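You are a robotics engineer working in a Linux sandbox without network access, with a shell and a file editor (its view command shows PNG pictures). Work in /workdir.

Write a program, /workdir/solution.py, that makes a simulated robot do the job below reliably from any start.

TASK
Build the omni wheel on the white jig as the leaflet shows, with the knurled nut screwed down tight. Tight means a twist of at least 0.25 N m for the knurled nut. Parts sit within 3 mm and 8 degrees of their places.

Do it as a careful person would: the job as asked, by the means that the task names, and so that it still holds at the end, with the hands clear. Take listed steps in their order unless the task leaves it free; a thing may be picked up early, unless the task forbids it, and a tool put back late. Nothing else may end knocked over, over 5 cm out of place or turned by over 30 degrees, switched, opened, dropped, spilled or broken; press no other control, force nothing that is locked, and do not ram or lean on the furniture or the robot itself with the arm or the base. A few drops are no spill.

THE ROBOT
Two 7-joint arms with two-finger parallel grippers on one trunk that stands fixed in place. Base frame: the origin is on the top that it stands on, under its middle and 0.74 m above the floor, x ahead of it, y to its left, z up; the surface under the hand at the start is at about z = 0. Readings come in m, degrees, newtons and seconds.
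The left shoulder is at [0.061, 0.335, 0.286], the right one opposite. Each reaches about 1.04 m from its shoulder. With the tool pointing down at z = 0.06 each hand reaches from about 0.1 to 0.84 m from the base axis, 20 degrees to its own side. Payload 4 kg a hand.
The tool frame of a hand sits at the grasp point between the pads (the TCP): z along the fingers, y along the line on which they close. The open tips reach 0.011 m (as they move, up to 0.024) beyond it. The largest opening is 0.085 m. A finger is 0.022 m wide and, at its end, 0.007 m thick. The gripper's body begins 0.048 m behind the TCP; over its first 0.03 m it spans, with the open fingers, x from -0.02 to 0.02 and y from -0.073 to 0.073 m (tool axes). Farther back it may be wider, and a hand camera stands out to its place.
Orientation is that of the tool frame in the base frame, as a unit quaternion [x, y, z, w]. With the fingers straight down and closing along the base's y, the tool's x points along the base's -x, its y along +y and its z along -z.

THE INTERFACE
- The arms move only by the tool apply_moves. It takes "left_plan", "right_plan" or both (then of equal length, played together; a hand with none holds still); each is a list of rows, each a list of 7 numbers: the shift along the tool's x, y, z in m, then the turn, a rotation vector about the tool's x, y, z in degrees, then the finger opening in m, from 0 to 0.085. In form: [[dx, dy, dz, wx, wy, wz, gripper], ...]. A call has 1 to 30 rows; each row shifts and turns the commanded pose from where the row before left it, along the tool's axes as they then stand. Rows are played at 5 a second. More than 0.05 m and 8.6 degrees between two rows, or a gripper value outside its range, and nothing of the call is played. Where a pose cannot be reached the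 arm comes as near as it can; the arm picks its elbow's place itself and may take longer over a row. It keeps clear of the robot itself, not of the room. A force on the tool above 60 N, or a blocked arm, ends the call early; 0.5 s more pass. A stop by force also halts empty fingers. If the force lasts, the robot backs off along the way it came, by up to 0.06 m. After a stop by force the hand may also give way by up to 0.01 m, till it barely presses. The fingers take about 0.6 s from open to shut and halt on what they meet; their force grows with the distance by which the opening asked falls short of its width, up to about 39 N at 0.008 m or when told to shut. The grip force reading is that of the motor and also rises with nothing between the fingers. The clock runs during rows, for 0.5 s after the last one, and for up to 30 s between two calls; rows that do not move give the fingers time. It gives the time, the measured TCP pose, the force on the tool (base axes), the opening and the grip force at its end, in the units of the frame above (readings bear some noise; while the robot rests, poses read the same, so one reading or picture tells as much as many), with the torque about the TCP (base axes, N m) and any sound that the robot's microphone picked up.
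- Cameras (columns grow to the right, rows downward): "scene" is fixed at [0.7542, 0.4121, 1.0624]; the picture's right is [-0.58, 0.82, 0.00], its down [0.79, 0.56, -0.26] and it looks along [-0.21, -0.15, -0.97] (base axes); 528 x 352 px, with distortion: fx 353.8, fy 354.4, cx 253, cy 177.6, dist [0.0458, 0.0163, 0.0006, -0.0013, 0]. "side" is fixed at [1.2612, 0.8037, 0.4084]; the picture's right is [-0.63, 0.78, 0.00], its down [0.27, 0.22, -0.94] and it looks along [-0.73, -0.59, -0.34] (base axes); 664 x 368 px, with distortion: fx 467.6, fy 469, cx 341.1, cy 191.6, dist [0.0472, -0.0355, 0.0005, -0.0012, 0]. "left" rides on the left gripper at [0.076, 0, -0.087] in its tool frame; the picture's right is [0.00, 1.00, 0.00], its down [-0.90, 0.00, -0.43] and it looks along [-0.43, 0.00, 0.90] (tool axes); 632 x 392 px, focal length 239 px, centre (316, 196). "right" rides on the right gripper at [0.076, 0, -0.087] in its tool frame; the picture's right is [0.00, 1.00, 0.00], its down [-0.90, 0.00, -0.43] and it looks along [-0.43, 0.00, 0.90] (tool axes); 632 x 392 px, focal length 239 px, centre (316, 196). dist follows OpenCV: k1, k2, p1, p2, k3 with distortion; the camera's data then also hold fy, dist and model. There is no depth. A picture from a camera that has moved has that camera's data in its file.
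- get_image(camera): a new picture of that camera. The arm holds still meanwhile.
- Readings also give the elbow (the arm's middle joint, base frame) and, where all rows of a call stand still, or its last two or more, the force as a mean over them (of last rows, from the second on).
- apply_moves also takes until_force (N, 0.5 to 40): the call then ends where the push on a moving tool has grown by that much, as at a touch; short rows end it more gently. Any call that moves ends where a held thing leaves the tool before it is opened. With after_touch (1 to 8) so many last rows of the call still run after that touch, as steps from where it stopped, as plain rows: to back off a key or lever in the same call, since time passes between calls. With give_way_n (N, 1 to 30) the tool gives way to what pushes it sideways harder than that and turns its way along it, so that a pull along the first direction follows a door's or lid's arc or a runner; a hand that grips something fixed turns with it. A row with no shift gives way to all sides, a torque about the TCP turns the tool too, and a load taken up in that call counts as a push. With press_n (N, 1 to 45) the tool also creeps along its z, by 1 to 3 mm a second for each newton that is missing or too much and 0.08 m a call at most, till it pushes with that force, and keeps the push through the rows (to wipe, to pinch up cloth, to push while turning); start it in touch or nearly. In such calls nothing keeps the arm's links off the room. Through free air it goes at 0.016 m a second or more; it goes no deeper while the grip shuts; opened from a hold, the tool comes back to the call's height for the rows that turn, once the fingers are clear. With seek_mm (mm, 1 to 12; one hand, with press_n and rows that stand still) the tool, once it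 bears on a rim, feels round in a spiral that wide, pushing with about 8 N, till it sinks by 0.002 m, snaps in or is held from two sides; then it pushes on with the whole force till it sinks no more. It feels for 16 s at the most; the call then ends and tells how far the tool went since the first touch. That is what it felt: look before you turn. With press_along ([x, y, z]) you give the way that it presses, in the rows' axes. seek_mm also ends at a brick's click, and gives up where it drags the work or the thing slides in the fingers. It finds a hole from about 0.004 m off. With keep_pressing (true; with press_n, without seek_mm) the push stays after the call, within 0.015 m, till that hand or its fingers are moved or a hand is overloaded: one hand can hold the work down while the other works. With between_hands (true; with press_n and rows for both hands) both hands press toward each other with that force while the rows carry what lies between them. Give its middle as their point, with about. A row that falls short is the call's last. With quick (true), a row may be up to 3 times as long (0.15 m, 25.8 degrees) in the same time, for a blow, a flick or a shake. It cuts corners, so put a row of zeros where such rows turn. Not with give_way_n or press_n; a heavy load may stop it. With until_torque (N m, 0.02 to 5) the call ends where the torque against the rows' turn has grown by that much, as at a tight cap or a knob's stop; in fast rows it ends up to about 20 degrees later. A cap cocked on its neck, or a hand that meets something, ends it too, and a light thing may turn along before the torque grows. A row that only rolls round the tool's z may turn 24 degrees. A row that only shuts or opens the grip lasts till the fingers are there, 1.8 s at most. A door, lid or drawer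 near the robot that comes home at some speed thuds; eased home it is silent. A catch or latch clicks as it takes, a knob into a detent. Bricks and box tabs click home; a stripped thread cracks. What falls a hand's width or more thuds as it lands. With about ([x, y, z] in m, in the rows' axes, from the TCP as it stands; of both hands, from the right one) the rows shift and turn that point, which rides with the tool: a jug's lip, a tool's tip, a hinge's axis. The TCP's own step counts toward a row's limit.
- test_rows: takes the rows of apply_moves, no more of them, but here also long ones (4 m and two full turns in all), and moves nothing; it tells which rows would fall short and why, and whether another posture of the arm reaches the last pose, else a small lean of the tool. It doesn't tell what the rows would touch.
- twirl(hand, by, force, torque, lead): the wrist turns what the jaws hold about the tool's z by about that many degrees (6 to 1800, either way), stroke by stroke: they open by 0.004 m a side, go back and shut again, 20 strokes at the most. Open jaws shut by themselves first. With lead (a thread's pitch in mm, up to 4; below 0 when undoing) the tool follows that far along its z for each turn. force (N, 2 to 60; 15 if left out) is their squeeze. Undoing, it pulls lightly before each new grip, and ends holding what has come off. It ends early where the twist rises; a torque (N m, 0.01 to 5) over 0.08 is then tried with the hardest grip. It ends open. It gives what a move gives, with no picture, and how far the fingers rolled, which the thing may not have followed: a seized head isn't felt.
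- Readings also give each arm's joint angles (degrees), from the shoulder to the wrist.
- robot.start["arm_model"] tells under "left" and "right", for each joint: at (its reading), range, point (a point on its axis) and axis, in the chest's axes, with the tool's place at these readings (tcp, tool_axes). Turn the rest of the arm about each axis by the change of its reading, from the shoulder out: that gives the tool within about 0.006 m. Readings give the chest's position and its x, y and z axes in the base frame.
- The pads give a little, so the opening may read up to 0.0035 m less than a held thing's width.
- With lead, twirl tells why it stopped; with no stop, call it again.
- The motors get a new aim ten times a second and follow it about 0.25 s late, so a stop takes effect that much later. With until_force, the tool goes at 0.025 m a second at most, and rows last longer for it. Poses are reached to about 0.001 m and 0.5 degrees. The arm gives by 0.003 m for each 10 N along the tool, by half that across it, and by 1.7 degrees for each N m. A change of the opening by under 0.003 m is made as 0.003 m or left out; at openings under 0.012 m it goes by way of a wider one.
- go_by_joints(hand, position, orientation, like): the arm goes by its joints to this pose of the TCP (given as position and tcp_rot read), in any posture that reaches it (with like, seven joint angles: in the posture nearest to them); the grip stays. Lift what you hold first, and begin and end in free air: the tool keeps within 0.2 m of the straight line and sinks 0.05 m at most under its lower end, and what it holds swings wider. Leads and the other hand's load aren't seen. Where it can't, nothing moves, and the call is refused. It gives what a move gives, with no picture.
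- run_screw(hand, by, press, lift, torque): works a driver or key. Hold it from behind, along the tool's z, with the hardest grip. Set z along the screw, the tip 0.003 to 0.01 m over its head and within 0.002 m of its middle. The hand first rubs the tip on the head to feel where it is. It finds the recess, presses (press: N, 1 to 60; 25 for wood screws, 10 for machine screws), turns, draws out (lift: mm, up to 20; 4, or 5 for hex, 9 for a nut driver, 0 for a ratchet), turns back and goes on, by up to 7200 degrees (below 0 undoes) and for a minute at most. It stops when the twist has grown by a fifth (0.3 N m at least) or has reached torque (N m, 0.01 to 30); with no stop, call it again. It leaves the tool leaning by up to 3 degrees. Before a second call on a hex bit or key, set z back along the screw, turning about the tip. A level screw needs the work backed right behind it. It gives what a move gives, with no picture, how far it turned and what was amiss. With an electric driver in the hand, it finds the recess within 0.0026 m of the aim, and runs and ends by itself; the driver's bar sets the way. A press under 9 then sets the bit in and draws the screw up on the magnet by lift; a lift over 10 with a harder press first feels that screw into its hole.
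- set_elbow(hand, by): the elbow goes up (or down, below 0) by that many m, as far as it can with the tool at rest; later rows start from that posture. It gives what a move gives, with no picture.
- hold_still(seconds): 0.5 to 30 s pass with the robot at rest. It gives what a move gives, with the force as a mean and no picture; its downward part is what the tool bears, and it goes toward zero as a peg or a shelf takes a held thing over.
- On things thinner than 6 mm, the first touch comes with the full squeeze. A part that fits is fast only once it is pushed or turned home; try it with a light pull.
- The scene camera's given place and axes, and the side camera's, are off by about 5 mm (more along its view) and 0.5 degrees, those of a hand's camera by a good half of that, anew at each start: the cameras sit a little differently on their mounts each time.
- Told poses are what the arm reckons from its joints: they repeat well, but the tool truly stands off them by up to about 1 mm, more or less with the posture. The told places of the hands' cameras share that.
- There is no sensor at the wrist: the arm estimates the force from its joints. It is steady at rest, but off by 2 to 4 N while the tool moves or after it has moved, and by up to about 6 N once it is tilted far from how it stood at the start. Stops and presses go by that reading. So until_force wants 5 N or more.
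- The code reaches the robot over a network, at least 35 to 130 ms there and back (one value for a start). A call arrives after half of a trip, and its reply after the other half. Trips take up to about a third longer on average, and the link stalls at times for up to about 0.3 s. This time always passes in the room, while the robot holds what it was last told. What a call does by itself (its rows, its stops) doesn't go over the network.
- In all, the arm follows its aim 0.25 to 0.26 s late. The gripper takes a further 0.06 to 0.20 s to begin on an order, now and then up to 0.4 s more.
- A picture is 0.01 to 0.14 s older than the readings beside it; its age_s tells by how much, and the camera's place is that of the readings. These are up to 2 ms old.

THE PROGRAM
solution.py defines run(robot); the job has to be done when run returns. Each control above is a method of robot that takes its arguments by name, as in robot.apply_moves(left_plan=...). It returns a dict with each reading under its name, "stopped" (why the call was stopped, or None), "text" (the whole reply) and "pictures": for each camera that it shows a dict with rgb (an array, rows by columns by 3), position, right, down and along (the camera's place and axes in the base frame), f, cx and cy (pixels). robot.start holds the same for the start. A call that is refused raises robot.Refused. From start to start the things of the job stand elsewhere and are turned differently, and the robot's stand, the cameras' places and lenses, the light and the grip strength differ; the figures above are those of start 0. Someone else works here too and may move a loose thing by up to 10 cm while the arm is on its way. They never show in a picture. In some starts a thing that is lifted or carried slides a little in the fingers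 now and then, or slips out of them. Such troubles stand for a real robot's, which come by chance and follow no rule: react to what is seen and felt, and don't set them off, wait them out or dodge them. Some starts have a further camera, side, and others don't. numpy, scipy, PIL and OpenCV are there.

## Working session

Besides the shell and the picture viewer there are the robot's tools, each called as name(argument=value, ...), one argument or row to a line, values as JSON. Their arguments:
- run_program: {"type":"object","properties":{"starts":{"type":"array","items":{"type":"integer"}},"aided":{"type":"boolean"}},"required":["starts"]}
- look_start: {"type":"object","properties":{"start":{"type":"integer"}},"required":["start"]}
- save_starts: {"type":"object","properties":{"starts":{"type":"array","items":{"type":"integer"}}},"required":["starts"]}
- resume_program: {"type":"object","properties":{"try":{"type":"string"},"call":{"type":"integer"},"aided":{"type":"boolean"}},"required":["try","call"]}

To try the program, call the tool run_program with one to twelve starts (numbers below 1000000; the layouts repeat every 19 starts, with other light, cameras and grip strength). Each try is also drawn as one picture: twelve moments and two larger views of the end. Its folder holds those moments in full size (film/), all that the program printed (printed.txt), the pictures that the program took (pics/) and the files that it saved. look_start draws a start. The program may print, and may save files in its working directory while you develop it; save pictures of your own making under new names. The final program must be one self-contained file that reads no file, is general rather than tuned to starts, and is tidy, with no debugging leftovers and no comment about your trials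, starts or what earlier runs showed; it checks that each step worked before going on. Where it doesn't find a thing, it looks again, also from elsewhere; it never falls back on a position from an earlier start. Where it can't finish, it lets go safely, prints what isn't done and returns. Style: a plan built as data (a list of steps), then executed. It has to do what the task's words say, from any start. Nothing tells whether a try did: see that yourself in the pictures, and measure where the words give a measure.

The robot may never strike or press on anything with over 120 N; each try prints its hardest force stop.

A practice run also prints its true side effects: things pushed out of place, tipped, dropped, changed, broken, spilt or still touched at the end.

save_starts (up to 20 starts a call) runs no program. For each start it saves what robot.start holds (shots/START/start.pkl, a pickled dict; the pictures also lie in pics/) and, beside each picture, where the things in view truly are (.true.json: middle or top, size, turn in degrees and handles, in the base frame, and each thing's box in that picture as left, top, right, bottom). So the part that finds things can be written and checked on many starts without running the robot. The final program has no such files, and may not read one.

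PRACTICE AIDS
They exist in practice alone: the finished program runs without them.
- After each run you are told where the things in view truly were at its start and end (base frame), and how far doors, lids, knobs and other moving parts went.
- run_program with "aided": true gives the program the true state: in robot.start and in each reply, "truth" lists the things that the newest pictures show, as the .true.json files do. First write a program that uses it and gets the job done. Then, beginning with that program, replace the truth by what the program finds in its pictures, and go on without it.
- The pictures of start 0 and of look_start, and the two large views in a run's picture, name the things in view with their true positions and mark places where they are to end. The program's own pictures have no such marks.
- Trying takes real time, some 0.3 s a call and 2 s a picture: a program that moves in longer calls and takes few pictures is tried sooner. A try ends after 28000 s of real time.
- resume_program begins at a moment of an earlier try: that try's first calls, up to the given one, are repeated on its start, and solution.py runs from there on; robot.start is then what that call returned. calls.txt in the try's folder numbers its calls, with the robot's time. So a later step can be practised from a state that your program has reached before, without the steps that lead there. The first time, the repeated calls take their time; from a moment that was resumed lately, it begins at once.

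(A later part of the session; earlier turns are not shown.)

```bash
cd /workdir; ls; ls dev; wc -l dev/[a-e]*.py; tail -60 runs/057_start1011/log.txt | cut -c1-220
```

```text
__pycache__
dev
dev_bak_0500
dev_bak_0720
dev_bak_1000
dev_bak_1030
final_040.py
m_scene.png
pics
runs
shots
solution.py
start0
t.png
t0.png
t1.png
a_geom.py
b1_shapes.py
b2_parts.py
ba.py
ba2.py
build.sh
c1_vision.py
c2_finding.py
c6.npy
c6b.npy
c6c.npy
chk.py
d1_arm.py
d2_room.py
e1_grips.py
e2_job.py
fake.py
final.sh
lib.py
mkprobe.sh
old
p6.pkl
t1.py
t10.py
t11.py
t12.py
t13.py
t14.py
t15.py
t16.py
t17.py
t18.py
t19.py
t2.py
t20.py
t21.py
t22.py
t23.py
t24.py
t25.py
t26.py
t27.py
t28.py
t29.py
t3.py
t30.py
t31.py
t32.py
t33.py
t34.py
t35.py
t36.py
t37.py
t38.py
t39.py
t4.py
t40.py
t41.py
t42.py
t43.py
t44.py
t45.py
t46.py
t47.py
t5.py
t6.py
t7.py
t8.py
t9.py
xed.py
z_cal.py
z_data.py
z_dev.py
z_drop.py
z_drop2.py
z_flip.py
z_probe.py
z_truth.py
  102 dev/a_geom.py
   86 dev/b1_shapes.py
   20 dev/b2_parts.py
   59 dev/ba.py
   43 dev/ba2.py
  212 dev/c1_vision.py
  187 dev/c2_finding.py
    3 dev/chk.py
  148 dev/d1_arm.py
  220 dev/d2_room.py
  103 dev/e1_grips.py
  501 dev/e2_job.py
 1684 total
    down 0.008  err [-0.1 -0.5 -0. ] F [-0.9, -2.3, 0.4] w 0.0303 g 0.1 t 429.9 
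    down 0.0  err [ 0.2  0.1 -0.2] F [-1.4, -1.9, 0.3] w 0.0303 g 0.1 t 430.9 
    gripped roller (0, 0) err [ 0.2  0.1 -0.2] F [-1.2, -1.9, 0.3] w 0.0233 g 32.0 t 432.1 [  8  35 -31 133  49  23  10]
  v56 held roller [489.2 249.7  71.6] yaw 108.6 d [-0.4 -0.1  0.3  0.   0.3 -0.4] q 0.66 n 87
  v56 wide roller [489.1 249.6  71.5] yaw 108.6 d [-0.5 -0.1  0.5  0.   0.5 -0.4] q 0.66 n 86
  v56 measure hub [505.8 200.9  19. ] yaw 39.3 d [-0.1 -1.2 -0.4  0.   0.   3.2] q 0.24 n 756
      rejected
roller 2 in the hub plate: the hub isn't seen
  v57 held roller [445.3 309.8  51.9] yaw 115.9 d [ 0.   0.   0.   0.   0.  -0.1] q 0.54 n 87
  v57 wide roller [445.3 309.9  52. ] yaw 115.9 d [ 0.1  0.  -0.   0.   0.1 -0.1] q 0.54 n 87
roller 2 in the hub plate: the hand didn't get where it was sent
  v58 held roller [445.3 309.4  51.3] yaw 116.1 d [-0.  0.  0.  0.  0. -0.] q 0.54 n 87
  v58 wide roller [445.3 309.4  51.3] yaw 116.1 d [-0.  0.  0.  0.  0. -0.] q 0.53 n 87
roller 2 in the hub plate: the hand didn't get where it was sent
  v59 held roller [445.1 310.   52.2] yaw 116.0 d [0. 0. 0. 0. 0. 0.] q 0.55 n 87
  v59 wide roller [445.2 310.   52.3] yaw 116.0 d [ 0.   0.  -0.   0.   0.2  0. ] q 0.55 n 87
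roller 2 in the hub plate: the hand didn't get where it was sent
  v60 held roller [444.2 309.5  50.8] yaw 116.0 d [-0.   0.   0.   0.   0.1  0. ] q 0.54 n 87
  v60 wide roller [444.3 309.5  51. ] yaw 116.0 d [ 0.1 -0.  -0.2  0.   0.5  0. ] q 0.55 n 87
roller 2 in the hub plate: the hand didn't get where it was sent
  v61 held roller [443.9 309.8  51.2] yaw 115.8 d [-0.   0.   0.   0.   0.1  0. ] q 0.55 n 86
  v61 wide roller [444.  309.8  51.3] yaw 115.8 d [ 0.   0.  -0.1  0.   0.3  0. ] q 0.55 n 86
roller 2 in the hub plate: the hand didn't get where it was sent
  v62 held roller [444.4 310.1  51.6] yaw 116.0 d [-0.1  0.  -0.   0.   0.1  0. ] q 0.52 n 86
  v62 wide roller [444.5 310.1  51.8] yaw 116.0 d [ 0.1  0.  -0.2  0.   0.4  0. ] q 0.53 n 85
roller 2 in the hub plate: the hand didn't get where it was sent
  v63 held roller [445.2 309.7  51.9] yaw 115.8 d [ 0. -0. -0.  0.  0.  0.] q 0.55 n 86
  v63 wide roller [445.3 309.7  52.1] yaw 115.8 d [ 0.2 -0.  -0.2  0.   0.3  0. ] q 0.57 n 85
roller 2 in the hub plate: the hand didn't get where it was sent
  v64 held roller [445.6 310.4  52.1] yaw 115.9 d [-0.   0.  -0.   0.   0.1  0. ] q 0.54 n 86
  v64 wide roller [445.7 310.5  52.3] yaw 115.9 d [ 0.1  0.  -0.1  0.   0.4  0. ] q 0.54 n 85
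withdrawing: the hand didn't get where it was sent
  v65 held roller [444.5 309.5  52. ] yaw 115.9 d [-0.1 -0.   0.   0.   0.   0. ] q 0.55 n 85
  v65 wide roller [444.5 309.5  52. ] yaw 115.9 d [-0.1 -0.   0.   0.   0.2  0. ] q 0.55 n 85
withdrawing: the hand didn't get where it was sent
  v66 held roller [444.5 310.4  51.9] yaw 115.7 d [-0.   0.   0.   0.   0.1  0. ] q 0.55 n 85
  v66 wide roller [444.5 310.4  51.9] yaw 115.7 d [-0.   0.   0.   0.   0.2  0. ] q 0.55 n 85
withdrawing: the hand didn't get where it was sent
  v67 held roller [445.2 309.6  51.7] yaw 115.7 d [-0.   0.  -0.   0.   0.1  0. ] q 0.56 n 85
  v67 wide roller [445.3 309.6  51.8] yaw 115.7 d [ 0.1  0.  -0.2  0.   0.3  0. ] q 0.56 n 85
withdrawing: the hand didn't get where it was sent
  v68 held roller [444.6 309.4  51.7] yaw 115.5 d [-0.  -0.  -0.   0.   0.1  0. ] q 0.57 n 85
  v68 wide roller [444.8 309.5  51.9] yaw 115.5 d [ 0.1 -0.  -0.2  0.   0.5  0. ] q 0.57 n 83
withdrawing: the hand didn't get where it was sent
  v69 held roller [445.  310.1  51.7] yaw 115.4 d [ 0.   0.  -0.   0.   0.1  0. ] q 0.55 n 84
  v69 wide roller [445.2 310.2  52. ] yaw 115.4 d [ 0.2  0.  -0.3  0.   0.6  0. ] q 0.54 n 83
withdrawing: the hand didn't get where it was sent
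  v70 held roller [445.3 310.4  51.8] yaw 115.4 d [-0.  -0.   0.   0.   0.1  0. ] q 0.57 n 84
  v70 wide roller [445.4 310.4  52. ] yaw 115.4 d [ 0.1 -0.  -0.1  0.   0.4  0. ] q 0.57 n 84
withdrawing: the hand didn't get where it was sent
  v71 held roller [444.5 310.3  52. ] yaw 115.3 d [ 0.  0. -0.  0.  0. -0.] q 0.57 n 84
  v71 wide roller [444.6 310.4  52.1] yaw 115.3 d [ 0.2  0.  -0.2  0.   0.3  0. ] q 0.57 n 83
withdrawing: the hand didn't get where it was sent
  v72 held roller [444.9 310.5  51.2] yaw 115.3 d [ 0.   0.  -0.   0.   0.1  0. ] q 0.56 n 84
  v72 wide roller [445.  310.6  51.3] yaw 115.3 d [ 0.1  0.  -0.2  0.   0.4  0. ] q 0.56 n 84
withdrawing: the hand didn't get where it was sent
  v73 held roller [445.4 310.2  51.8] yaw 115.3 d [ 0. -0. -0.  0.  0.  0.] q 0.59 n 84
  v73 wide roller [445.4 310.2  51.9] yaw 115.3 d [ 0.1 -0.  -0.1  0.   0.2  0. ] q 0.59 n 84
withdrawing: the hand didn't get where it was sent
Not done: roller 2 in the hub plate; roller 3 in the hub plate; roller 4 in the hub plate; roller 5 in the hub plate; middle plate on the hub; roller 1 in the middle plate; roller 2 in the middle plate; roller 3 in the m
```

```bash
cd /workdir; cat dev/e2_job.py
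```

```text
# ---------------------------------------------------------------- the job

HOME = (0.47, 0.25, 90)
LOOKOUTS = [  # rounds of places to look from: x, y and the way of the tool's x, as for the left hand
    [(0.27, 0.2, 90), HOME, (0.66, 0.22, 90)],
    [(0.62, 0.08, 90), (0.35, 0.07, 90)],
    [(0.36, 0.2, 0), (0.64, 0.3, 0), (0.5, 0.15, -90)],
]
ROUND_ABOUT = [(0, 0.1, 0), (90, 0.1, 0), (-90, 0.1, 0)]
LOOKOUT_HEIGHT, TRIES, ON_SEAT, PITCH = 0.31, 8, 2.5 * MM, 1.75 * MM
SURE_COLOUR = 0.78  # the shadow in an empty pocket is partly as black as a roller
TWISTS, TWIST_HELD = (0.3, 0.45), 0.014  # N m to ask for, at least and at most, and N m held by each N of the grip


class Job:
    def __init__(self, robot):
        self.robot, self.room, self.to_do = robot, Room(), list(PLAN)
        self.arms, pictures = [Arm(robot, "left"), Arm(robot, "right")], robot.start["pictures"]
        views = [View(pictures["scene"])] + [View(pictures[arm.hand], arm) for arm in self.arms]
        found = sightings(views, ["jig"], 0.6)
        if found and found[0].pose[1, 3] < 0:
            self.arms.reverse()
        self.arm, self.held, self.in_hand, self.last_place = self.arms[0], None, None, {}

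    # ---- getting to know the table

    def prepare(self, _):
        """Gives the job to the arm on the jig's side, parks the other one and finds all the things."""
        room = self.room
        for self.arm, idle in (self.arms, self.arms[::-1]):
            up, parked = raised(idle.aim, LOOKOUT_HEIGHT), pose((0.376, 0.17 * idle.side, 0.45), idle.aim[:3, :3])
            idle.move(*filter(idle.reaches, [up]), parked)
            self.arm.move(raised(self.arm.aim, LOOKOUT_HEIGHT))
            for views in self.look_round():
                for sighting in sightings(views, ["jig"], 0.65)[:1]:
                    room.things = [Thing("jig", sighting.pose)]
                    room.survey(views, self.wanted())
                    self.calibrate()
                    for view in views:
                        view.correct(self.arm.mount)
                    if not room.survey(views, self.wanted()):
                        self.search()
                    return room.note_rails()
        raise Trouble("the jig isn't found")

    def wanted(self):
        return [step.kind for step in self.to_do if step.kind]

    def go_to_lookout(self, x, y, yaw):
        self.travel(pose((x, y * self.arm.side, LOOKOUT_HEIGHT), tool_axes(yaw * self.arm.side)), WIDE)

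    def look_round(self):
        """Looks over the table from more and more places, and gives all the views after each round."""
        views = []
        for places in LOOKOUTS:
            for place in places:
                self.go_to_lookout(*place)
                views.append(self.arm.look())
                keep(views[-1])  # dev
            yield views

    def search(self):
        """Looks for the loose parts anew, if need be from every place. Returns the views."""
        for views in self.look_round():
            if self.room.survey(views, self.wanted()):
                break
        return views

    def look_at(self, place, stances):
        """Gives views of a place, from those stances that are free: each a yaw, a height and a shift ahead."""
        arm = self.arm
        ahead = bearing(place - arm.shoulder)
        for yaw, height, beyond in stances:
            tool = pose(place + UP * height + heading(ahead) * beyond, tool_axes(ahead + yaw * arm.side))
            if arm.reaches(tool) and hand_solid(WIDE).gap(tool, self.room.obstacles()) > 0.005:
                self.travel(tool, WIDE)
                yield arm.look()

    def find_fallen(self, kind, seat, views):
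        """Seeks a part that may lie askew or on something: by its colour in these views, then from close by."""
        look_alikes, near = self.room.look_alikes(kind), self.last_place.get(kind, self.room.jig.place)
        spots = near * [1, 1, 0] + box((-0.15, 0.15), (-0.15, 0.15), (0.01, 0.09), 0.012)
        near = Thing(kind, lies_by_colour(views, kind, spots, look_alikes)[0]).middle
        close = list(self.look_at(near * [1, 1, 0] + UP * 0.04, ROUND_ABOUT))
        lies = lies_by_colour(views + close, kind, near + box(*[(-0.03, 0.03)] * 3, 0.004), look_alikes)
        found = self.room.identify_askew(close or views, kind, lies + [seat]); fallen(self, kind, views, close, self.room._fit); return found  # dev
        return self.room.identify_askew(close or views, kind, lies + [seat])

    def calibrate(self):
        """Finds how the hand's camera sits, from pictures of the jig taken from several sides."""
        arm, jig = self.arm, self.room.jig
        views = list(self.look_at(jig.place, [(90, 0.1, 0), (90, 0.1, -0.14), (90, 0.1, 0.14),
                                              (0, 0.12, 0.02), (0, 0.12, -0.09), (-90, 0.1, 0)]))
        jig.pose = max((Fit(views[:1], jig.shape, jig.pose @ level(yaw=yaw), (4, 4, 4, 0, 0, 4))
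                        for yaw in range(0, 72, 12)), key=lambda fit: fit.quality).pose
        for spread in (4, 1):
            fits = [Fit([view], jig.shape, jig.pose, (spread, spread, spread, 0.3, 0.3, 1.5),
                        others=self.room.around(jig)) for view in views]
            for fit in fits * (spread == 1): note("calibrate", "jig", fit, fit.views[0])  # dev
            fits = [fit for fit in fits if fit.quality > GOOD_FIT]
            if len(fits) < 3:
                raise Trouble("the jig isn't seen well")
            arm.mount, jig.pose = camera_mount(fits)
        print("mount", (arm.mount * [1000, 1000, 1000, 1, 1, 1]).round(2), (jig.place * 1000).round(2), yaw_of(jig.pose))  # dev

    # ---- moving and measuring

    def travel(self, goal, opening=None):
        arm = self.arm
        if opening and opening < arm.width - 0.005:
            arm.grip(opening)
        arm.opening = opening or arm.opening
        solid = hand_solid(max(arm.width, arm.opening), (self.held.shape, self.in_hand) if self.held else None)
        arm.move(*self.room.route(arm, goal, solid, self.held))

    def measure(self, view, thing, spread, odd_lies=(), least_colour=0.5):
        """Fits a thing near its known pose, else in odd lies, and notes the new pose if the picture bears it out."""
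        def worth(fit):
            return fit.quality * colour_share(thing.kind, fit) ** 3

        if self.held:
            self.held.pose = view.tool @ self.in_hand
        others = self.room.around(thing)
        fits = (Fit([view], thing.shape, guess, spread, turn(UP * yaw_of(guess)), others)
                for guess, spread in [(thing.pose, spread), *odd_lies])
        fit = next(fits)
        if worth(fit) < SURE_FIT:
            fit = likeliest([fit, *fits], 0.06, worth)
        note("measure", thing.kind, fit, view)  # dev
        if fit.guess is not thing.pose: print("      ODD tilt", round(angle_between(fit.pose[:3, 2], UP)))  # dev
        if fit.quality < GOOD_FIT or colour_share(thing.kind, fit) < least_colour:
            print("      rejected")  # dev
            return False
        self.room.update(thing, fit.pose)
        return True

    def fit_held(self, view, in_hand):
        """Fits the part in the hand. It may have slid there, so a wide search competes with a close one."""
        thing = self.held
        spread = (1, 0.3, 0.6, 0, 0.7, 0.5) if thing.kind == "roller" else (1.5, 1, 1.5, 1, 2, 1.5)
        close, wide = (Fit([view], thing.shape, view.tool @ in_hand, spread, view.tool[:3, :3])
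                       for spread in (spread, (4, 0.3, 4, 0, 7, 0.5)))
        tag = "" if in_hand is self.in_hand else "U"; note("held" + tag, thing.kind, close, view); note("wide" + tag, thing.kind, wide, view)  # dev
        if likeliest([close, wide], 0.1) is wide: print("      SLID")  # dev
        return likeliest([close, wide], 0.1)

    def measure_held(self, view):
        """Notes how the part lies in the hand, if the picture shows that."""
        fit = self.fit_held(view, self.in_hand)
        if fit.quality > GOOD_FIT:
            self.in_hand = inverse(view.tool) @ fit.pose
        return fit.quality > GOOD_FIT

    def holds_upturned(self):
        view = self.arm.look()
        return self.fit_held(view, self.in_hand @ UPTURNED).quality > self.fit_held(view, self.in_hand).quality

    # ---- taking and putting down

    def best_grasp(self, thing):
        """The handiest grasp that the arm reaches and that is clear of other things, if there is one."""
        def drawbacks(grasp):
            effort = tilt_of(grasp.tool) + arm.swing(grasp.tool) / 100
            return not arm.reaches(grasp.tool), room.bumps_at(grasp.tool), grasp.awkward, effort

        def within_reach(tool):
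            return (tilt_of(tool) < MOST_TILT + 1 and arm.can_stand(tool, spare=-0.013)
                    and arm.reaches(backed(tool, 0.06)) and arm.reaches(shifted(tool, UP * 0.09)))

        arm, room, table = self.arm, self.room, min(0.0, thing.place[2])
        options = [grasp._replace(tool=thing.pose @ grasp.tool) for grasp in GRASPS[thing.kind]]
        options = sorted((grasp for grasp in options if within_reach(grasp.tool)), key=drawbacks)
        for margin in (0.01, 0.003):
            obstacles = room.obstacles(thing, thing.kind == "roller", margin)
            for grasp in options:
                hands = hand_solid(grasp.opening), hand_solid(grasp.width)
                if all(hand.gap(grasp.tool, obstacles, table) > MM for hand in hands):
                    return grasp
        return None

    def choose(self, kind):
        """The loose part of this kind that lies nearest to the jig and can be taken."""
        for thing in sorted(self.room.loose(kind), key=lambda thing: length(thing.place - self.room.jig.place)):
            if self.best_grasp(thing):
                return thing
        raise Trouble(f"no {kind} is found that can be taken")

    def approach(self, thing):
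        """Goes over a part and looks at it from close by. Returns the grasp for it."""
        arm, grasp, self.last_place[thing.kind] = self.arm, self.best_grasp(thing), thing.place
        spread = (0.7, 0.7, 0, 0, 0, 0) if thing.base else (3, 3, 0.3, 0, 0, 4 * (thing.kind not in DISCS))
        for _ in range(4):
            if grasp is None:
                raise Trouble(f"the {thing.kind} can't be reached")
            self.travel(backed(grasp.tool, 0.06), grasp.opening)
            if not self.measure(arm.look(), thing, spread, () if thing.base else thing.odd_lies()):
                raise Trouble(f"the {thing.kind} isn't where it was")
            before, grasp = grasp, self.best_grasp(thing)
            if grasp and grasp.width == before.width and alike(grasp.tool, before.tool, 0.008, 20):
                return grasp
        raise Trouble(f"the {thing.kind} doesn't stay put")

    def reach_for(self, thing):
        """Brings the open fingers down on both sides of a part. Returns the grasp."""
        arm, grasp = self.arm, self.approach(thing)
        arm.move(backed(grasp.tool, 0.025))
        for height in (0.008, 0.0):
            arm.move(backed(grasp.tool, height), pace=0.01, touching=True)
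            say("down", height, arm, backed(grasp.tool, height))  # dev
            if carry(inverse(grasp.tool), arm.tool[:3, 3])[2] < -height - 0.0025:
                self.room.bumps.append(grasp.tool)
                raise Trouble(f"the fingers met something beside the {thing.kind}")
        return grasp

    def take(self, thing):
        """Grips a part and lifts it. Tells whether it can be built in as it is held."""
        arm, grasp = self.arm, self.reach_for(thing)
        in_hand, lay_flat = inverse(arm.tool) @ thing.pose, angle_between(thing.pose[:3, 2], UP) < 10
        arm.grip(0.0)
        say("gripped", thing.kind, arm, grasp.tool, round(tilt_of(grasp.tool)), grasp.awkward)  # dev
        try:
            if not -7 * MM < arm.width - grasp.width < 3.5 * MM:
                raise Trouble(f"the fingers didn't close on the {thing.kind}")
            arm.holding = arm.width
            arm.move(shifted(grasp.tool, UP * 0.015), pace=0.005, touching=True, until_force=20)
        except Trouble:
            arm.grip(grasp.opening)
            self.room.bumps.append(grasp.tool)
            raise
        if thing.kind == "roller" and not grasp.awkward:  # the fingers have centred it and turned it straight
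            in_hand = pose(in_hand[:3, 3] * [1, 0, 1], turn([180, 0, 0]) @ turn(UP * 90))
        self.held, self.in_hand = thing, in_hand
        arm.move(shifted(grasp.tool, UP * 0.04), pace=0.015)
        return lay_flat and not grasp.awkward

    def lower(self, seat, tool, stages, wiggle=(0, 0, 0)):
        """Lowers the held part stage by stage, and wiggles it where it is held up. Tells whether it got down."""
        arm = self.arm
        arm.move(shifted(tool, UP * stages[0] * MM), pace=0.02)
        for stage in stages[1:]:
            goal = shifted(tool, UP * stage * MM)
            arm.move(goal, pace=0.004, touching=True)
            say("lower", stage, arm, goal)  # dev
            for x, y, yaw in np.diag(wiggle)[[2, 1, 0]]:
                if (x or y or yaw) and arm.tool[2, 3] > goal[2, 3] + 1.5 * MM:
                    offsets = [level(x * sign * MM, y * sign * MM, 0, yaw * sign) for sign in (1, -1, 0)]
                    arm.move(*(seat @ offset @ inverse(seat) @ goal for offset in offsets), pace=0.0012, touching=True)
                    say("WIGGLE", (x, y, yaw), arm, goal)  # dev
            if arm.tool[2, 3] > goal[2, 3] + 1.8 * MM:
                return False
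            if arm.tool[2, 3] < goal[2, 3] + 0.9 * MM:
                arm.settle(0.4)
        return True

    def let_go(self):
        arm, thing = self.arm, self.held
        thing.pose, self.held = arm.tool @ self.in_hand, None
        self.last_place[thing.kind] = thing.place
        arm.grip(arm.width + WAYS[thing.kind].release * MM)
        say("let go", thing.kind, arm, arm.aim)  # dev
        self.back_off()

    def back_off(self):
        self.arm.move(backed(self.arm.aim, 0.02), pace=0.007, touching=True)
        self.arm.move(backed(self.arm.aim, 0.04), pace=0.02)

    def tool_to_leave(self):
        """The tool's pose on the held part as that is to lie. An upturned nut is set on its rim, to tip over."""
        if tilt_of(inverse(self.in_hand)) < 100:
            return inverse(self.in_hand)
        tool = pose(axes=tool_axes(0, (min(ANY_TILT), 0)))
        points = carry(tool @ self.in_hand, self.held.shape.points)
        return shifted(tool, -points[points[:, 2].argmin()] - [self.held.shape.radius, 0, 0])

    def places_aside(self):
        """Poses on free pieces of table where the upright hand reaches the held part; last, where it came from."""
        arm, thing, leaving = self.arm, self.held, self.tool_to_leave()
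        obstacles, solid = self.room.obstacles(thing), hand_solid(arm.width + 0.01)
        place, rest = carry(arm.tool, self.in_hand[:3, 3]), -thing.shape.extent[0, 2]
        for turned, spot in itertools.product((0, 60, -60, 120, -120, 180), self.room.free_spots(thing, place)):
            swing = bearing(spot - arm.shoulder) - bearing(place - arm.shoulder)
            seat = level(*spot[:2], rest, yaw_of(arm.tool) - yaw_of(leaving) + swing + turned)
            if (all(arm.reaches(pose(spot + UP * z, tool_axes(0)), 0.02) for z in (0, 0.12))
                    and all(arm.can_stand(shifted(seat @ leaving, UP * z)) for z in (0, 0.04, 0.12))
                    and solid.gap(seat @ leaving, obstacles, table=-0.03) > 0.005):
                yield seat
        yield thing.home

    def put_aside(self):
        """Puts the held part down by feel on the nearest free place."""
        thing, seat = self.held, next(self.places_aside())
        self.travel(shifted(seat @ self.tool_to_leave(), UP * 0.04))
        stages = (12, 7, 3, 0) if self.measure_held(self.arm.look()) else range(36, -1, -4)
        self.lower(seat, seat @ self.tool_to_leave(), stages)
        self.let_go()
        thing.pose = thing.home = seat

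    def take_to_build(self, thing):
        """Takes a part as it has to go in; if need be it is put down and taken anew."""
        for _ in range(5):
            if not self.take(thing):
                self.put_aside()
            elif thing.kind == "nut" and self.holds_upturned():
                self.put_aside()
                thing.pose = thing.pose @ UPTURNED
            else:
                return
        raise Trouble(f"the {thing.kind} can't be held as it has to go in")

    def make_room(self, step):
        """Moves away the loose parts that lie where the wheel or the fingers will be."""
        for thing in self.room.loose():
            cloud = thing.cloud()
            in_the_way = length((cloud - self.room.jig.place)[:, :2]) < np.where(cloud[:, 2] > 0.015, 0.085, 0.066)
            if thing.kind != step.kind and in_the_way.any() and self.best_grasp(thing):
                self.take(thing)
                self.put_aside()

    # ---- building

    def seat_of(self, step):
        seat = self.room.built(step.base)[0].pose @ step.seat
        return level(*seat[:3, 3], yaw_of(seat))

    def tool_on(self, step):
        """The pose of the tool that puts the held part on the step's seat with the least turning of the hand."""
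        tools = [self.seat_of(step) @ turned @ inverse(self.in_hand) for turned in WAYS[step.kind].turns]
        solid, obstacles = hand_solid(self.arm.width), with_margin(self.room.leaflet, 0.005)
        tools = [tool for tool in tools if self.arm.can_stand(tool) and solid.gap(tool, obstacles) > 0]
        if not tools:
            raise Trouble(f"the {step.kind} can't be brought to its place")
        return min(tools, key=self.arm.swing)

    def bring(self, step):
        """Takes the step's part and lowers it onto its seat."""
        arm, way, (base,) = self.arm, WAYS[step.kind], self.room.built(step.base)
        self.make_room(step)
        self.take_to_build(self.choose(step.kind))
        for nudge in (0, 0.7, -0.7, 0):
            tool = self.tool_on(step)
            self.travel(shifted(tool, (UP * way.hover - heading(yaw_of(tool)) * way.aside) * MM))
            view = arm.look()
            if not self.measure_held(view):
                raise Trouble(f"the {step.kind} isn't seen in the hand")
            if not self.measure(view, base, (1, 1, 0.4, 0.1, 0.1, 0.3 if step.base == "jig" else 2)):
                raise Trouble(f"the {base.kind} isn't seen")
            seat = self.seat_of(step)
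            tool = shifted(self.tool_on(step), seat[:3, 1] * nudge * MM)
            arm.move(shifted(tool, UP * way.hover * MM))
            if self.lower(seat, tool, way.stages, way.wiggle):
                return
            arm.move(shifted(tool, UP * way.hover * MM), pace=0.01)
        raise Trouble(f"the {step.kind} doesn't go in")

    def lies_on_seat(self, step, thing):
        """Looks, if need be from several sides, whether a part lies on the step's seat, and notes it if so."""
        (base,), thing.pose = self.room.built(step.base), self.seat_of(step)
        spread = (0.5, 0.7, 0.3, 0.3, 0, 0.7) if thing.kind == "roller" else (1, 1, 1, 0.5, 0.5, 2)
        others = self.look_at(thing.place, ROUND_ABOUT)
        for view in itertools.chain([self.arm.look()], others):
            if thing.kind == "roller":
                self.measure(view, base, (1, 1, 0.4, 0.1, 0.1, 2))
            thing.pose = seat = self.seat_of(step)
            if self.measure(view, thing, spread, (), SURE_COLOUR) and length(thing.place - seat[:3, 3]) < ON_SEAT:
                print("   seat miss", (carry(inverse(seat), thing.place) * 1000).round(2))  # dev
                thing.base, thing.seat = base, step.seat
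                return True
        return False

    def confirm(self, step, thing):
        if not self.lies_on_seat(step, thing):
            raise Trouble(f"the {thing.kind} isn't seen in its place")

    def build(self, step):
        self.bring(step)
        thing = self.held
        self.let_go()
        self.confirm(step, thing)

    def turn_nut(self, turns):
        """Asks for no more twist than the grip holds, since fingers that slip round the nut may upset the wheel."""
        return self.arm.twirl(turns, PITCH, float(np.clip(TWIST_HELD * self.arm.strength, *TWISTS)))

    def start_nut(self, step):
        """Sets the nut on the end of the stud and gives it its first turn."""
        self.bring(step)
        if length(self.in_hand[:2, 3]) > 2.5 * MM or angle_between(self.in_hand[:3, 2], -UP) > 5:
            raise Trouble("the nut has slid off the axis of the hand")
        self.arm.play([np.zeros(6)] * 8, press_n=5)
        print("   nut touches at", ((self.arm.tool @ self.in_hand)[:3, 3] - self.seat_of(step)[:3, 3]) * 1000)  # dev
        if (self.arm.tool @ self.in_hand)[2, 3] < self.seat_of(step)[2, 3] - 4 * MM:
            raise Trouble("the nut sinks down the stud and doesn't bear on the thread")
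        nut, self.held = self.held, None
        self.turn_nut(1)
        self.back_off()
        self.confirm(step, nut)

    def tighten(self, step):
        """Turns the nut till it stops the wrist three times running, and checks that it lies on the washer."""
        (nut,), stops = self.room.built("nut"), 0
        for _ in range(12):
            nut.pose = level(*nut.place)
            self.reach_for(nut)
            to_go = max(0.0, nut.place[2] - self.seat_of(step)[2, 3])
            turns = min(to_go / PITCH + 1, 2.0)
            stops = stops + 1 if self.turn_nut(turns) else 0
            nut.pose = shifted(nut.pose, -UP * min(to_go, turns * PITCH))
            self.back_off()
            if stops == 3:
                return self.confirm(step, nut)
        raise Trouble("the nut doesn't get tight")

    # ---- running the plan

    def clear_hand(self):
        """Takes the hand up from the work and puts down what it still holds."""
        arm = self.arm
        if self.held and not arm.holding:
            self.room.things.remove(self.held)
            self.last_place[self.held.kind], self.held = arm.tool[:3, 3], None
            arm.grip(arm.width + 0.006)
        arm.move(shifted(arm.aim, UP * 0.03) if self.held else backed(arm.aim, 0.03), pace=0.01, touching=True)
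        arm.move(raised(arm.aim, 0.14), pace=0.02, touching=True)
        arm.settle(1.0)
        if self.held:
            self.put_aside()

    def recover(self, step, wary):
        """Gets ready for another try. Tells whether the step's part is in its place after all.

        A search of the table misses or misplaces a part that isn't flat on it, so a wary try doesn't rely on it.
        """
        snap(self.robot, self.arm)  # dev
        self.clear_hand()
        self.go_to_lookout(*HOME)
        self.arm.unwind()
        if not step.kind:
            return False
        room, views, seated = self.room, self.search(), Thing(step.kind, self.seat_of(step))
        loose = room.loose(step.kind)
        missing = len(loose) < self.wanted().count(step.kind)
        fallen = self.find_fallen(step.kind, seated.pose, views) if missing or wary else None
        if fallen and not missing:
            room.things.remove(min(loose, key=lambda thing: length(thing.place - fallen.place)))
        may_be_seated = length(fallen.middle - seated.middle) < 2 * ON_SEAT if fallen else missing
        if may_be_seated:
            room.things.append(seated)
            if self.lies_on_seat(step, seated):
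                return True
            room.things.remove(seated)
        if fallen:
            room.things.append(fallen)
        return False

    def carry_out(self, step):
        print("STEP", step.name, self.arm.reply["t"])  # dev
        for attempt in range(TRIES):
            try:
                if not (attempt and self.recover(step, wary=attempt % 2 == 0)):
                    getattr(self, step.action)(step)
                return True
            except (Trouble, self.robot.Refused) as trouble:
                print(f"{step.name}: {trouble}")
        return False

    def withdraw(self):
        for _ in range(TRIES):
            try:
                self.clear_hand()
                return self.arm.move(raised(self.arm.aim, 0.25), touching=True)
            except (Trouble, self.robot.Refused) as trouble:
                print(f"withdrawing: {trouble}")


def camera_mount(fits):
    """The camera's mounting and the jig's pose that agree best with the edges found in all these fits."""
    def misses(values):
        mount, where = values[:6] * [MM, MM, MM, 1, 1, 1], level(*values[6:9] * MM, values[9])
        rows = [values[:3] / 4, values[3:6] / 0.3, [values[8] / 0.1]]
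        for fit in fits:
            (edges,) = fit.edges
            edges.view.correct(mount)
            off = ((edges.view.project(carry(where, edges.local)) - edges.pixels) * edges.across).sum(1)
            rows.append((off - fit.target) * np.sqrt(fit.weight) * 0.5)
        return np.concatenate(rows)

    first = np.r_[np.zeros(6), fits[0].pose[:3, 3] / MM, yaw_of(fits[0].pose)]
    values = least_squares(misses, first, x_scale="jac").x
    misses(values)
    return values[:6] * [MM, MM, MM, 1, 1, 1], level(*values[6:9] * MM, values[9])


def run(robot):
    job = Job(robot)
    while job.to_do and job.carry_out(job.to_do[0]):
        job.to_do.pop(0)
    job.withdraw()
    if job.to_do:
        print("Not done: " + "; ".join(step.name for step in job.to_do) + ".")
    else:
        print("The wheel is built and its nut is tight.")
```

```bash
cd /workdir; cat dev/d1_arm.py
```

```text
# ---------------------------------------------------------------- the arm

def tool_axes(yaw, lean=(0, 0)):
    """yaw tells where the tool's x (the camera's side) points, lean which way and how far the fingers lean."""
    return turn([lean[1], -lean[0], 0]) @ turn(UP * yaw) @ np.diag([1.0, -1.0, -1.0])


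def backed(tool, distance):
    return shifted(tool, -tool[:3, 2] * distance)


def tilt_of(tool):
    return angle_between(tool[:3, 2], -UP)


def raised(tool, height):
    return shifted(tool, UP * max(0.0, height - tool[2, 3]))


class Arm:
    """One arm: its readings, its reach, and moves to poses of the tool."""
    UPPER_ARM, FOREARM, HAND_LENGTH, NEAREST, FARTHEST = 0.4206, 0.315, 0.3095, 0.252, 0.718
    MOST_BEND, MOST_ROLL = 106.0, 115.0

    def __init__(self, robot, hand):
        self.robot, self.hand, self.side = robot, hand, 1 if hand == "left" else -1
        self.shoulder = np.array([0.061, 0.335 * self.side, 0.286])
        self.read(robot.start)
        self.camera, self.mount = inverse(self.tool) @ camera_of(robot.start["pictures"][hand]), np.zeros(6)
        self.aim, self.opening, self.holding, self.strength = self.tool, WIDE, None, 0.0

    def read(self, reply):
        self.tool = pose(reply[self.hand + "_position"], Rotation.from_quat(reply[self.hand + "_tcp_rot"]).as_matrix())
        self.width = reply[self.hand + "_grip_width"]
        self.roll = reply[self.hand + "_joint angles"][6]
        self.reply = reply

    def look(self):
        return View(self.robot.get_image(camera=self.hand)["pictures"][self.hand], self)

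    def to_wrist(self, tool):
        return backed(tool, self.HAND_LENGTH)[:3, 3] - self.shoulder

    def bend(self, tool):
        """The angle between the forearm and the tool, with the elbow on top."""
        to_wrist = self.to_wrist(tool)
        span = length(to_wrist)
        dip = np.degrees(np.arccos((span ** 2 + self.FOREARM ** 2 - self.UPPER_ARM ** 2) / (2 * span * self.FOREARM)))
        return angle_between(turn(unit(np.cross(UP, to_wrist)) * dip) @ to_wrist / span, tool[:3, 2])

    def reaches(self, tool, spare=0.0):
        to_wrist = self.to_wrist(tool)
        return (self.NEAREST + max(spare, -0.006) <= length(to_wrist) <= self.FARTHEST - spare
                and length(to_wrist[:2]) > 0.15 and self.bend(tool) <= self.MOST_BEND)

    def stance(self, tool, roll=0.0):
        """Position, yaw and lean. The yaw is counted so that the last joint stays in its range, near this roll."""
        lean = unit(tool[:2, 2]) * tilt_of(tool)
        yaw = bearing(turn([-lean[1], lean[0], 0]) @ tool[:3, 0])
        expected = bearing(self.to_wrist(tool)) - self.side * roll
        return np.r_[tool[:3, 3], expected + wrap(yaw - expected), lean]

    def can_stand(self, tool, spare=0.0):
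        roll = self.stance(tool)[3] - bearing(self.to_wrist(tool))
        return self.reaches(tool, spare) and abs(roll) <= self.MOST_ROLL

    def swing(self, tool):
        """How far the hand has to turn to get to this pose."""
        return abs(self.stance(tool)[3] - self.stance(self.aim, self.roll)[3])

    def way(self, goals, pace):
        """The poses, one for each row, that lead through these goals with a halt at each."""
        poses, here = [], self.stance(self.aim, self.roll)
        for goal in goals:
            there = self.stance(goal)
            if abs(wrap(there[3] - here[3])) < 8:
                there[3] = here[3] + wrap(there[3] - here[3])
            rows = max(1, int(np.ceil(max(length(there[:3] - here[:3]) / pace, length(there[3:] - here[3:]) / 7.5))))
            poses += [pose(s[:3], tool_axes(s[3], s[4:])) for s in np.linspace(here, there, rows + 1)[1:]] + [goal]
            here = there
        return poses

    def ways_to(self, goal):
        """Lists of goals that lead to this one: the low and straight ones first, then higher ones and detours."""
        start, end = self.stance(self.aim, self.roll), self.stance(goal)
        across, half = np.cross(UP, unit((end - start)[:3] * [1, 1, 0])), (start + end) / 2
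        choices = itertools.product(np.arange(0.03, 0.36, 0.015), (0, 0.08, -0.08, 0.16, -0.16))
        for height, detour in sorted(choices, key=lambda choice: choice[0] + abs(choice[1])):
            first, last = (raised(tool, height) for tool in (self.aim, goal))
            bend = pose((first[:3, 3] + last[:3, 3]) / 2 + across * detour, tool_axes(half[3], half[4:]))
            needed = height > start[2], detour != 0, height > end[2], True
            yield list(itertools.compress((first, bend, last, goal), needed))

    def play(self, rows, aim=None, **options):
        """Plays rows that lead to this aim. Without one, or after a stop, the arm aims at where it has got to."""
        plan = [[*map(float, row), self.opening] for row in rows]
        self.read(self.robot.apply_moves(**{self.hand + "_plan": plan}, **options))
        stopped = self.reply["stopped"]
        self.aim = self.tool if stopped or aim is None else aim
        if self.holding and (self.width < self.holding - 5 * MM or "left the tool" in (stopped or "")):
            self.holding = None
            print("   ", stopped, self.tool[:3, 3], self.width, self.reply["t"])  # dev
            raise Trouble("the part slipped out of the fingers")
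        return stopped

    def move(self, *goals, pace=0.04, touching=False, **options):
        """Moves through these poses. Unless it may be touching something, the tool has to get there."""
        poses = [self.aim] + self.way(goals, pace)
        steps = [inverse(a) @ b for a, b in zip(poses, poses[1:])]
        rows = [[*step[:3, 3], *turn_of(step[:3, :3])] for step in steps]
        for first in range(0, len(rows), 30):
            stopped = self.play(rows[first:first + 30], poses[min(first + 30, len(rows))], **options)
            if stopped:
                raise Trouble(f"a move was stopped: {stopped}")
        if not touching:
            if not alike(self.aim, self.tool, 5 * MM, 3):
                self.aim = self.tool
                raise Trouble("the hand didn't get where it was sent")
            self.settle(0.7)

    def settle(self, share):
        """Rows only tell steps, so the pose aimed at drifts: in free air the reading corrects it."""
        miss = inverse(self.aim) @ self.tool
        self.aim = self.aim @ pose(miss[:3, 3] * share, turn(turn_of(miss[:3, :3]) * share))

    def unwind(self):
        """Puts the elbow back on top: it drifts aside as the arm goes to and fro, till a joint runs out."""
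        if abs(self.reply[self.hand + "_joint angles"][2]) > 20:
            with contextlib.suppress(self.robot.Refused):
                self.read(self.robot.go_by_joints(hand=self.hand, position=self.reply[self.hand + "_position"],
                                                  orientation=self.reply[self.hand + "_tcp_rot"],
                                                  like=[0, 20, 0, 90, 0, 70, self.roll]))
                self.aim = self.tool

    def grip(self, opening):
        self.opening, self.holding = float(np.clip(opening, 0, WIDE)), None
        self.play([np.zeros(6)] * 2, self.aim)
        if self.opening == 0:
            self.strength = self.reply[self.hand + "_grip_force"]

    def twirl(self, turns, pitch, twist):
        """Turns a nut, and ends open. Tells whether it stopped the wrist with the twist asked for."""
        self.read(self.robot.twirl(hand=self.hand, by=360 * turns, force=15, torque=twist, lead=pitch / MM))
        self.aim, self.opening, self.holding = self.tool, min(self.width, WIDE), None
        print("    twirl", round(360 * turns), twist, [self.reply[k] for k in ("stopped", "t", "fingers rolled", "strokes", self.hand + "_force")])  # dev
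        return "torque asked" in (self.reply["stopped"] or "")
```

```bash
cd /workdir; cat dev/d2_room.py
```

```text
# ---------------------------------------------------------------- the things on the table, and ways between them

class Thing:
    """A part or the jig. Once built in, it has a seat on another thing."""

    def __init__(self, kind, where):
        self.kind, self.shape, self.pose, self.home = kind, SHAPES[kind], where, where
        self.base = self.seat = None

    @property
    def place(self):
        return self.pose[:3, 3]

    @property
    def middle(self):
        return carry(self.pose, self.shape.middle)

    @property
    def fixed(self):
        return self.base is not None or self.kind == "jig"

    def cloud(self):
        return carry(self.pose, np.r_[self.shape.points[::2], self.shape.body])

    def odd_lies(self):
        """How a part that has fallen may lie near its noted place: poses, each with the spread for a fit."""
        flat = level(*self.place, yaw_of(self.pose))
        if self.kind == "roller":  # flat at any height and turn, or with one end propped up
            propped = [flat @ pose(UP * 3 * MM, turn([tilt, 0, 0])) for tilt in (-38, -28, 28, 38)]
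            return ([(flat @ level(yaw=yaw), (3, 3, 3, 0, 0, 10)) for yaw in range(0, 180, 30)]
                    + [(lie, (3, 3, 1, 1.5, 0, 7)) for lie in propped])
        if self.kind in DISCS and self.place[2] < 0.03:
            on_rim = pose(UP * self.shape.radius, turn([90, 0, 0])) @ pose(-self.shape.middle)
            spot = level(*self.middle[:2])
            lies = [(spot @ level(yaw=yaw) @ on_rim, (5, 5, 0.5, 3, 3, 8)) for yaw in range(0, 360, 20)]
            return lies + [(spot @ UPTURNED, (3, 3, 0.3, 0, 0, 0))] * (self.kind == "nut")
        return [(shifted(flat, UP * rise * MM), (4, 4, 4, 5, 5, 5)) for rise in (0, 12, 24)]


class Solid:
    """Convex blocks that move with the tool."""

    def __init__(self, blocks):
        self.blocks, self.corners = blocks, np.concatenate(blocks)
        self.planes = [np.unique(ConvexHull(block).equations.round(6), axis=0) for block in blocks]

    def gap(self, tool, obstacles, table=0.0):
        """The least room left to the table's height and to obstacles (points, each with its own margin)."""
        local = carry(inverse(tool), obstacles[:, :3])
        near = ((local > self.corners.min(0) - 0.05) & (local < self.corners.max(0) + 0.05)).all(1)
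        gaps = [((local[near] @ planes[:, :3].T + planes[:, 3]).max(1) - obstacles[near, 3]).min(initial=0.03)
                for planes in self.planes]
        return min(*gaps, carry(tool, self.corners)[:, 2].min() - table)


@functools.lru_cache(maxsize=None)
def bare_hand(opening):
    upper_parts = [((30, 100), (-30, 30), (-125, -72)),  # camera
                   ((30, 80), (-47, 47), (-200, -135)),  # the wrist's own camera
                   ((-14, 14), (-70, 70), (-112, -74)),  # knuckles
                   ((-56, 45), (-45, 45), (-350, -85))]  # wrist
    return Solid(gripper_blocks(opening) + [box(*ranges, step=1000) * MM for ranges in upper_parts])


def hand_solid(opening, load=None):
    """The hand, and with it the outline of a load given as (shape, pose in the hand), with room to slide down."""
    hand = bare_hand(round(opening, 3))
    if load is None:
        return hand
    shape, in_hand = load
    outline = box(*shape.extent.T, 1) if shape is SHAPES["roller"] else post((0, 0), shape.radius, *shape.extent[:, 2])
    outline = carry(in_hand, outline)
    return Solid(hand.blocks + [np.r_[outline, outline + [0, 0, 0.01]]])


def with_margin(points, margin):
    return np.c_[points, np.full(len(points), margin)]


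def post(middle, radius, bottom, top):
    """Points on an upright cylinder."""
    ring, heights = circle(radius, middle, 20), np.linspace(bottom, top, 2 + int((top - bottom) / 0.015))
    return np.concatenate([np.c_[ring, np.full(len(ring), z)] for z in heights])


ROBOT_POSTS = [post((0.06, 0.33), 0.048, 0, 0.25), post((0.06, -0.33), 0.048, 0, 0.25),
               post((0.02, 0), 0.05, 0, 0.1), post((0.02, 0), 0.025, 0.1, 0.5)]
RAILS = np.concatenate([box((-26, 26), (side * 18, side * 25), (15, 21), 3.5) for side in (-1, 1)]) * MM


class Room:
    """What is known of the table: things, the leaflet on its stand and the roller tray."""

    def __init__(self):
        self.things, self.bumps, self.space = [], [], np.zeros(COARSE.points.shape[:2])
        self.leaflet = self.tray = self.rails = np.zeros((0, 3))

    @property
    def jig(self):
        return self.things[0]

    def loose(self, kind=None):
        return [thing for thing in self.things if not thing.fixed and kind in (None, thing.kind)]

    def built(self, kind=None):
        return [thing for thing in self.things if thing.fixed and kind in (None, thing.kind)]

    def survey(self, views, wanted):
        """Finds the loose parts of a list of kinds, and what else is on the table. Tells whether all were found."""
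        leaflet = find_leaflet(views, self.jig.place)
        self.leaflet = self.leaflet if leaflet is None else leaflet
        table, self.tray = seen_as(views, "table").max(0) > 0.5, find_tray(views)
        self.things, missing = self.built(), list(wanted)
        for sighting in sightings(views, set(wanted), 0.45):
            thing = self.identify(sighting) if missing else None
            if thing and thing.kind in missing:
                missing.remove(thing.kind)
                self.things.append(thing)
                table |= length((COARSE.points - thing.place)[..., :2]) < thing.shape.radius + 0.01
        self.space = COARSE.room_in(cv2.morphologyEx(table.astype(np.uint8), cv2.MORPH_CLOSE, np.ones((3, 3))))
        print("survey", missing, [(t.kind, *(t.place * 1000).round().astype(int).tolist(), round(yaw_of(t.pose))) for t in self.loose()])  # dev
        return not missing

    def identify(self, sighting):
        """The new thing that a sighting shows, if it is none of the known ones and its edges bear it out."""
        _, kind, where, view = sighting
        place, radius = where[:3, 3], SHAPES[kind].radius
        if (any(length((thing.place - place)[:2]) < max(radius, thing.shape.radius) for thing in self.things)
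                or not view.shows(place[None] + UP * LOOKS[kind].height * MM,
                                  [(thing.shape, thing.pose) for thing in self.things])[0]):
            return None
        if kind == "roller":
            in_tray = (length((self.tray - place)[:, :2]) < 0.008).any()
            where = shifted(where, UP * (0.018 if in_tray else 0.012))
        guesses = [(kind, where)]
        if kind == "middle":  # its two layers of arms look alike from above
            guesses.append((kind, where @ level(yaw=36)))
        if kind in DISCS:
            guesses = [(disc, where) for disc in DISCS]
        fits = [(kind, Fit([view], SHAPES[kind], guess, (3, 3, 0.5, 0, 0, 5 * (kind not in DISCS))))
                for kind, guess in guesses]
        kind, fit = max(fits, key=lambda pair: pair[1].quality)
        print("     id", [(k, round(f.quality, 2)) for k, f in fits]) if len(fits) > 1 else 0  # dev
        return Thing(kind, level(*fit.pose[:2, 3], where[2, 3], yaw_of(fit.pose))) if fit.quality > GOOD_FIT else None

    def look_alikes(self, kind):
        """Points on each thing that has a colour like that of this kind."""
        colours = ("white", "black") if kind == "hub" else (LOOKS[kind].colour,)
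        clouds = [thing.cloud() for thing in self.things if LOOKS[thing.kind].colour in colours]
        return [self.leaflet, self.tray, *ROBOT_POSTS, *clouds]

    def identify_askew(self, views, kind, lies):
        """The part that lies in one of these ways, if its edges bear that out and it is no known thing."""
        shape, guess = SHAPES[kind], Thing(kind, lies[0])
        flat = level(*guess.middle, yaw_of(guess.pose)) @ pose(-shape.middle)
        spread = (2, 2, 2, *[0.3 / shape.radius] * 3)
        fit = likeliest([Fit(views, shape, lie, spread, others=self.around(guess)) for lie in [flat, *lies]], 0.02)
        thing = Thing(kind, fit.pose)
        if kind == "roller":  # how far it has rolled doesn't matter
            ahead = unit(np.cross(fit.pose[:3, 1], UP))
            thing.pose = pose(thing.place, np.c_[ahead, fit.pose[:3, 1], np.cross(ahead, fit.pose[:3, 1])])
        known = any(length(thing.middle - other.middle) < 0.008 for other in self.things
                    if LOOKS[other.kind].colour == LOOKS[kind].colour)
        self._fit, self._known = fit, known  # dev
        return thing if fit.quality > FAIR_FIT and not known else None

    def note_rails(self):
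        """Notes where the tray's rails run, from the rollers that lie on them side by side."""
        poses = [roller.pose for roller in self.loose("roller") if roller.place[2] > 0.015]
        if poses:
            yaw = bearing(np.median([heading(2 * yaw_of(where)) for where in poses], 0)) / 2
            self.rails = np.concatenate([carry(level(*where[:2, 3], 0, yaw), RAILS) for where in poses])

    def free_spots(self, thing, near):
        """Places on the table where a thing can be put down, the nearest first."""
        radius = thing.shape.radius
        spots = COARSE.points[::3, ::3][self.space[::3, ::3] > radius + 0.025]
        others = np.concatenate([other.cloud() for other in self.things if other is not thing])
        for spot in sorted(spots, key=lambda spot: length(spot - near)):
            if (length(spot - self.jig.place) > radius + 0.1
                    and length((others - spot)[:, :2]).min() > radius + 0.025):
                yield spot

    def update(self, thing, where):
        """Notes a new pose of a thing, and of the rollers that it bears."""
        thing.pose = where
        for roller in self.built("roller"):
            if roller.base is thing:
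                roller.pose = where @ roller.seat

    def around(self, thing):
        """The shapes and poses of the other things that may hide this one."""
        return [(other.shape, other.pose) for other in self.things
                if other is not thing and length(other.place - thing.place) < 0.16]

    def bumps_at(self, tool):
        """How much the fingers have met near this pose; a bump in nearly the same pose counts twice."""
        return sum(alike(bump, tool, 0.03, angle) for bump in self.bumps for angle in (8, 45))

    def obstacles(self, without=None, into_tray=False, margin=0.01):
        """Points that the hand must stay off, each with a margin: none for parts, this one for what is less sure."""
        clouds = [thing.cloud() for thing in self.things if thing is not without]
        return np.r_[with_margin(np.concatenate(clouds + [self.rails if into_tray else self.tray]), 0.0),
                     with_margin(np.concatenate([self.leaflet, *ROBOT_POSTS]), margin)]

    def route(self, arm, goal, solid, without=None):
        """Goals for the arm that lead to this one past the things in the way, with as much room as can be had."""
        def clear(tool):
            wanted = min(room, *(gap + widening * length(tool[:3, 3] - place) for place, gap in ends))
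            return arm.reaches(tool, spare=-0.006) and solid.gap(tool, obstacles) > wanted - 0.001

        for room, widening, margin in ((0.012, 0.2, 0.01), (0.005, 0.2, 0.01), (0.002, 0.05, 0.005)):
            obstacles = self.obstacles(without, margin=margin)
            ends = [(end[:3, 3], solid.gap(end, obstacles)) for end in (arm.aim, goal)]
            for goals in arm.ways_to(goal):
                if all(map(clear, arm.way(goals, 0.012))):
                    return goals
        raise Trouble("there is no free way")
```

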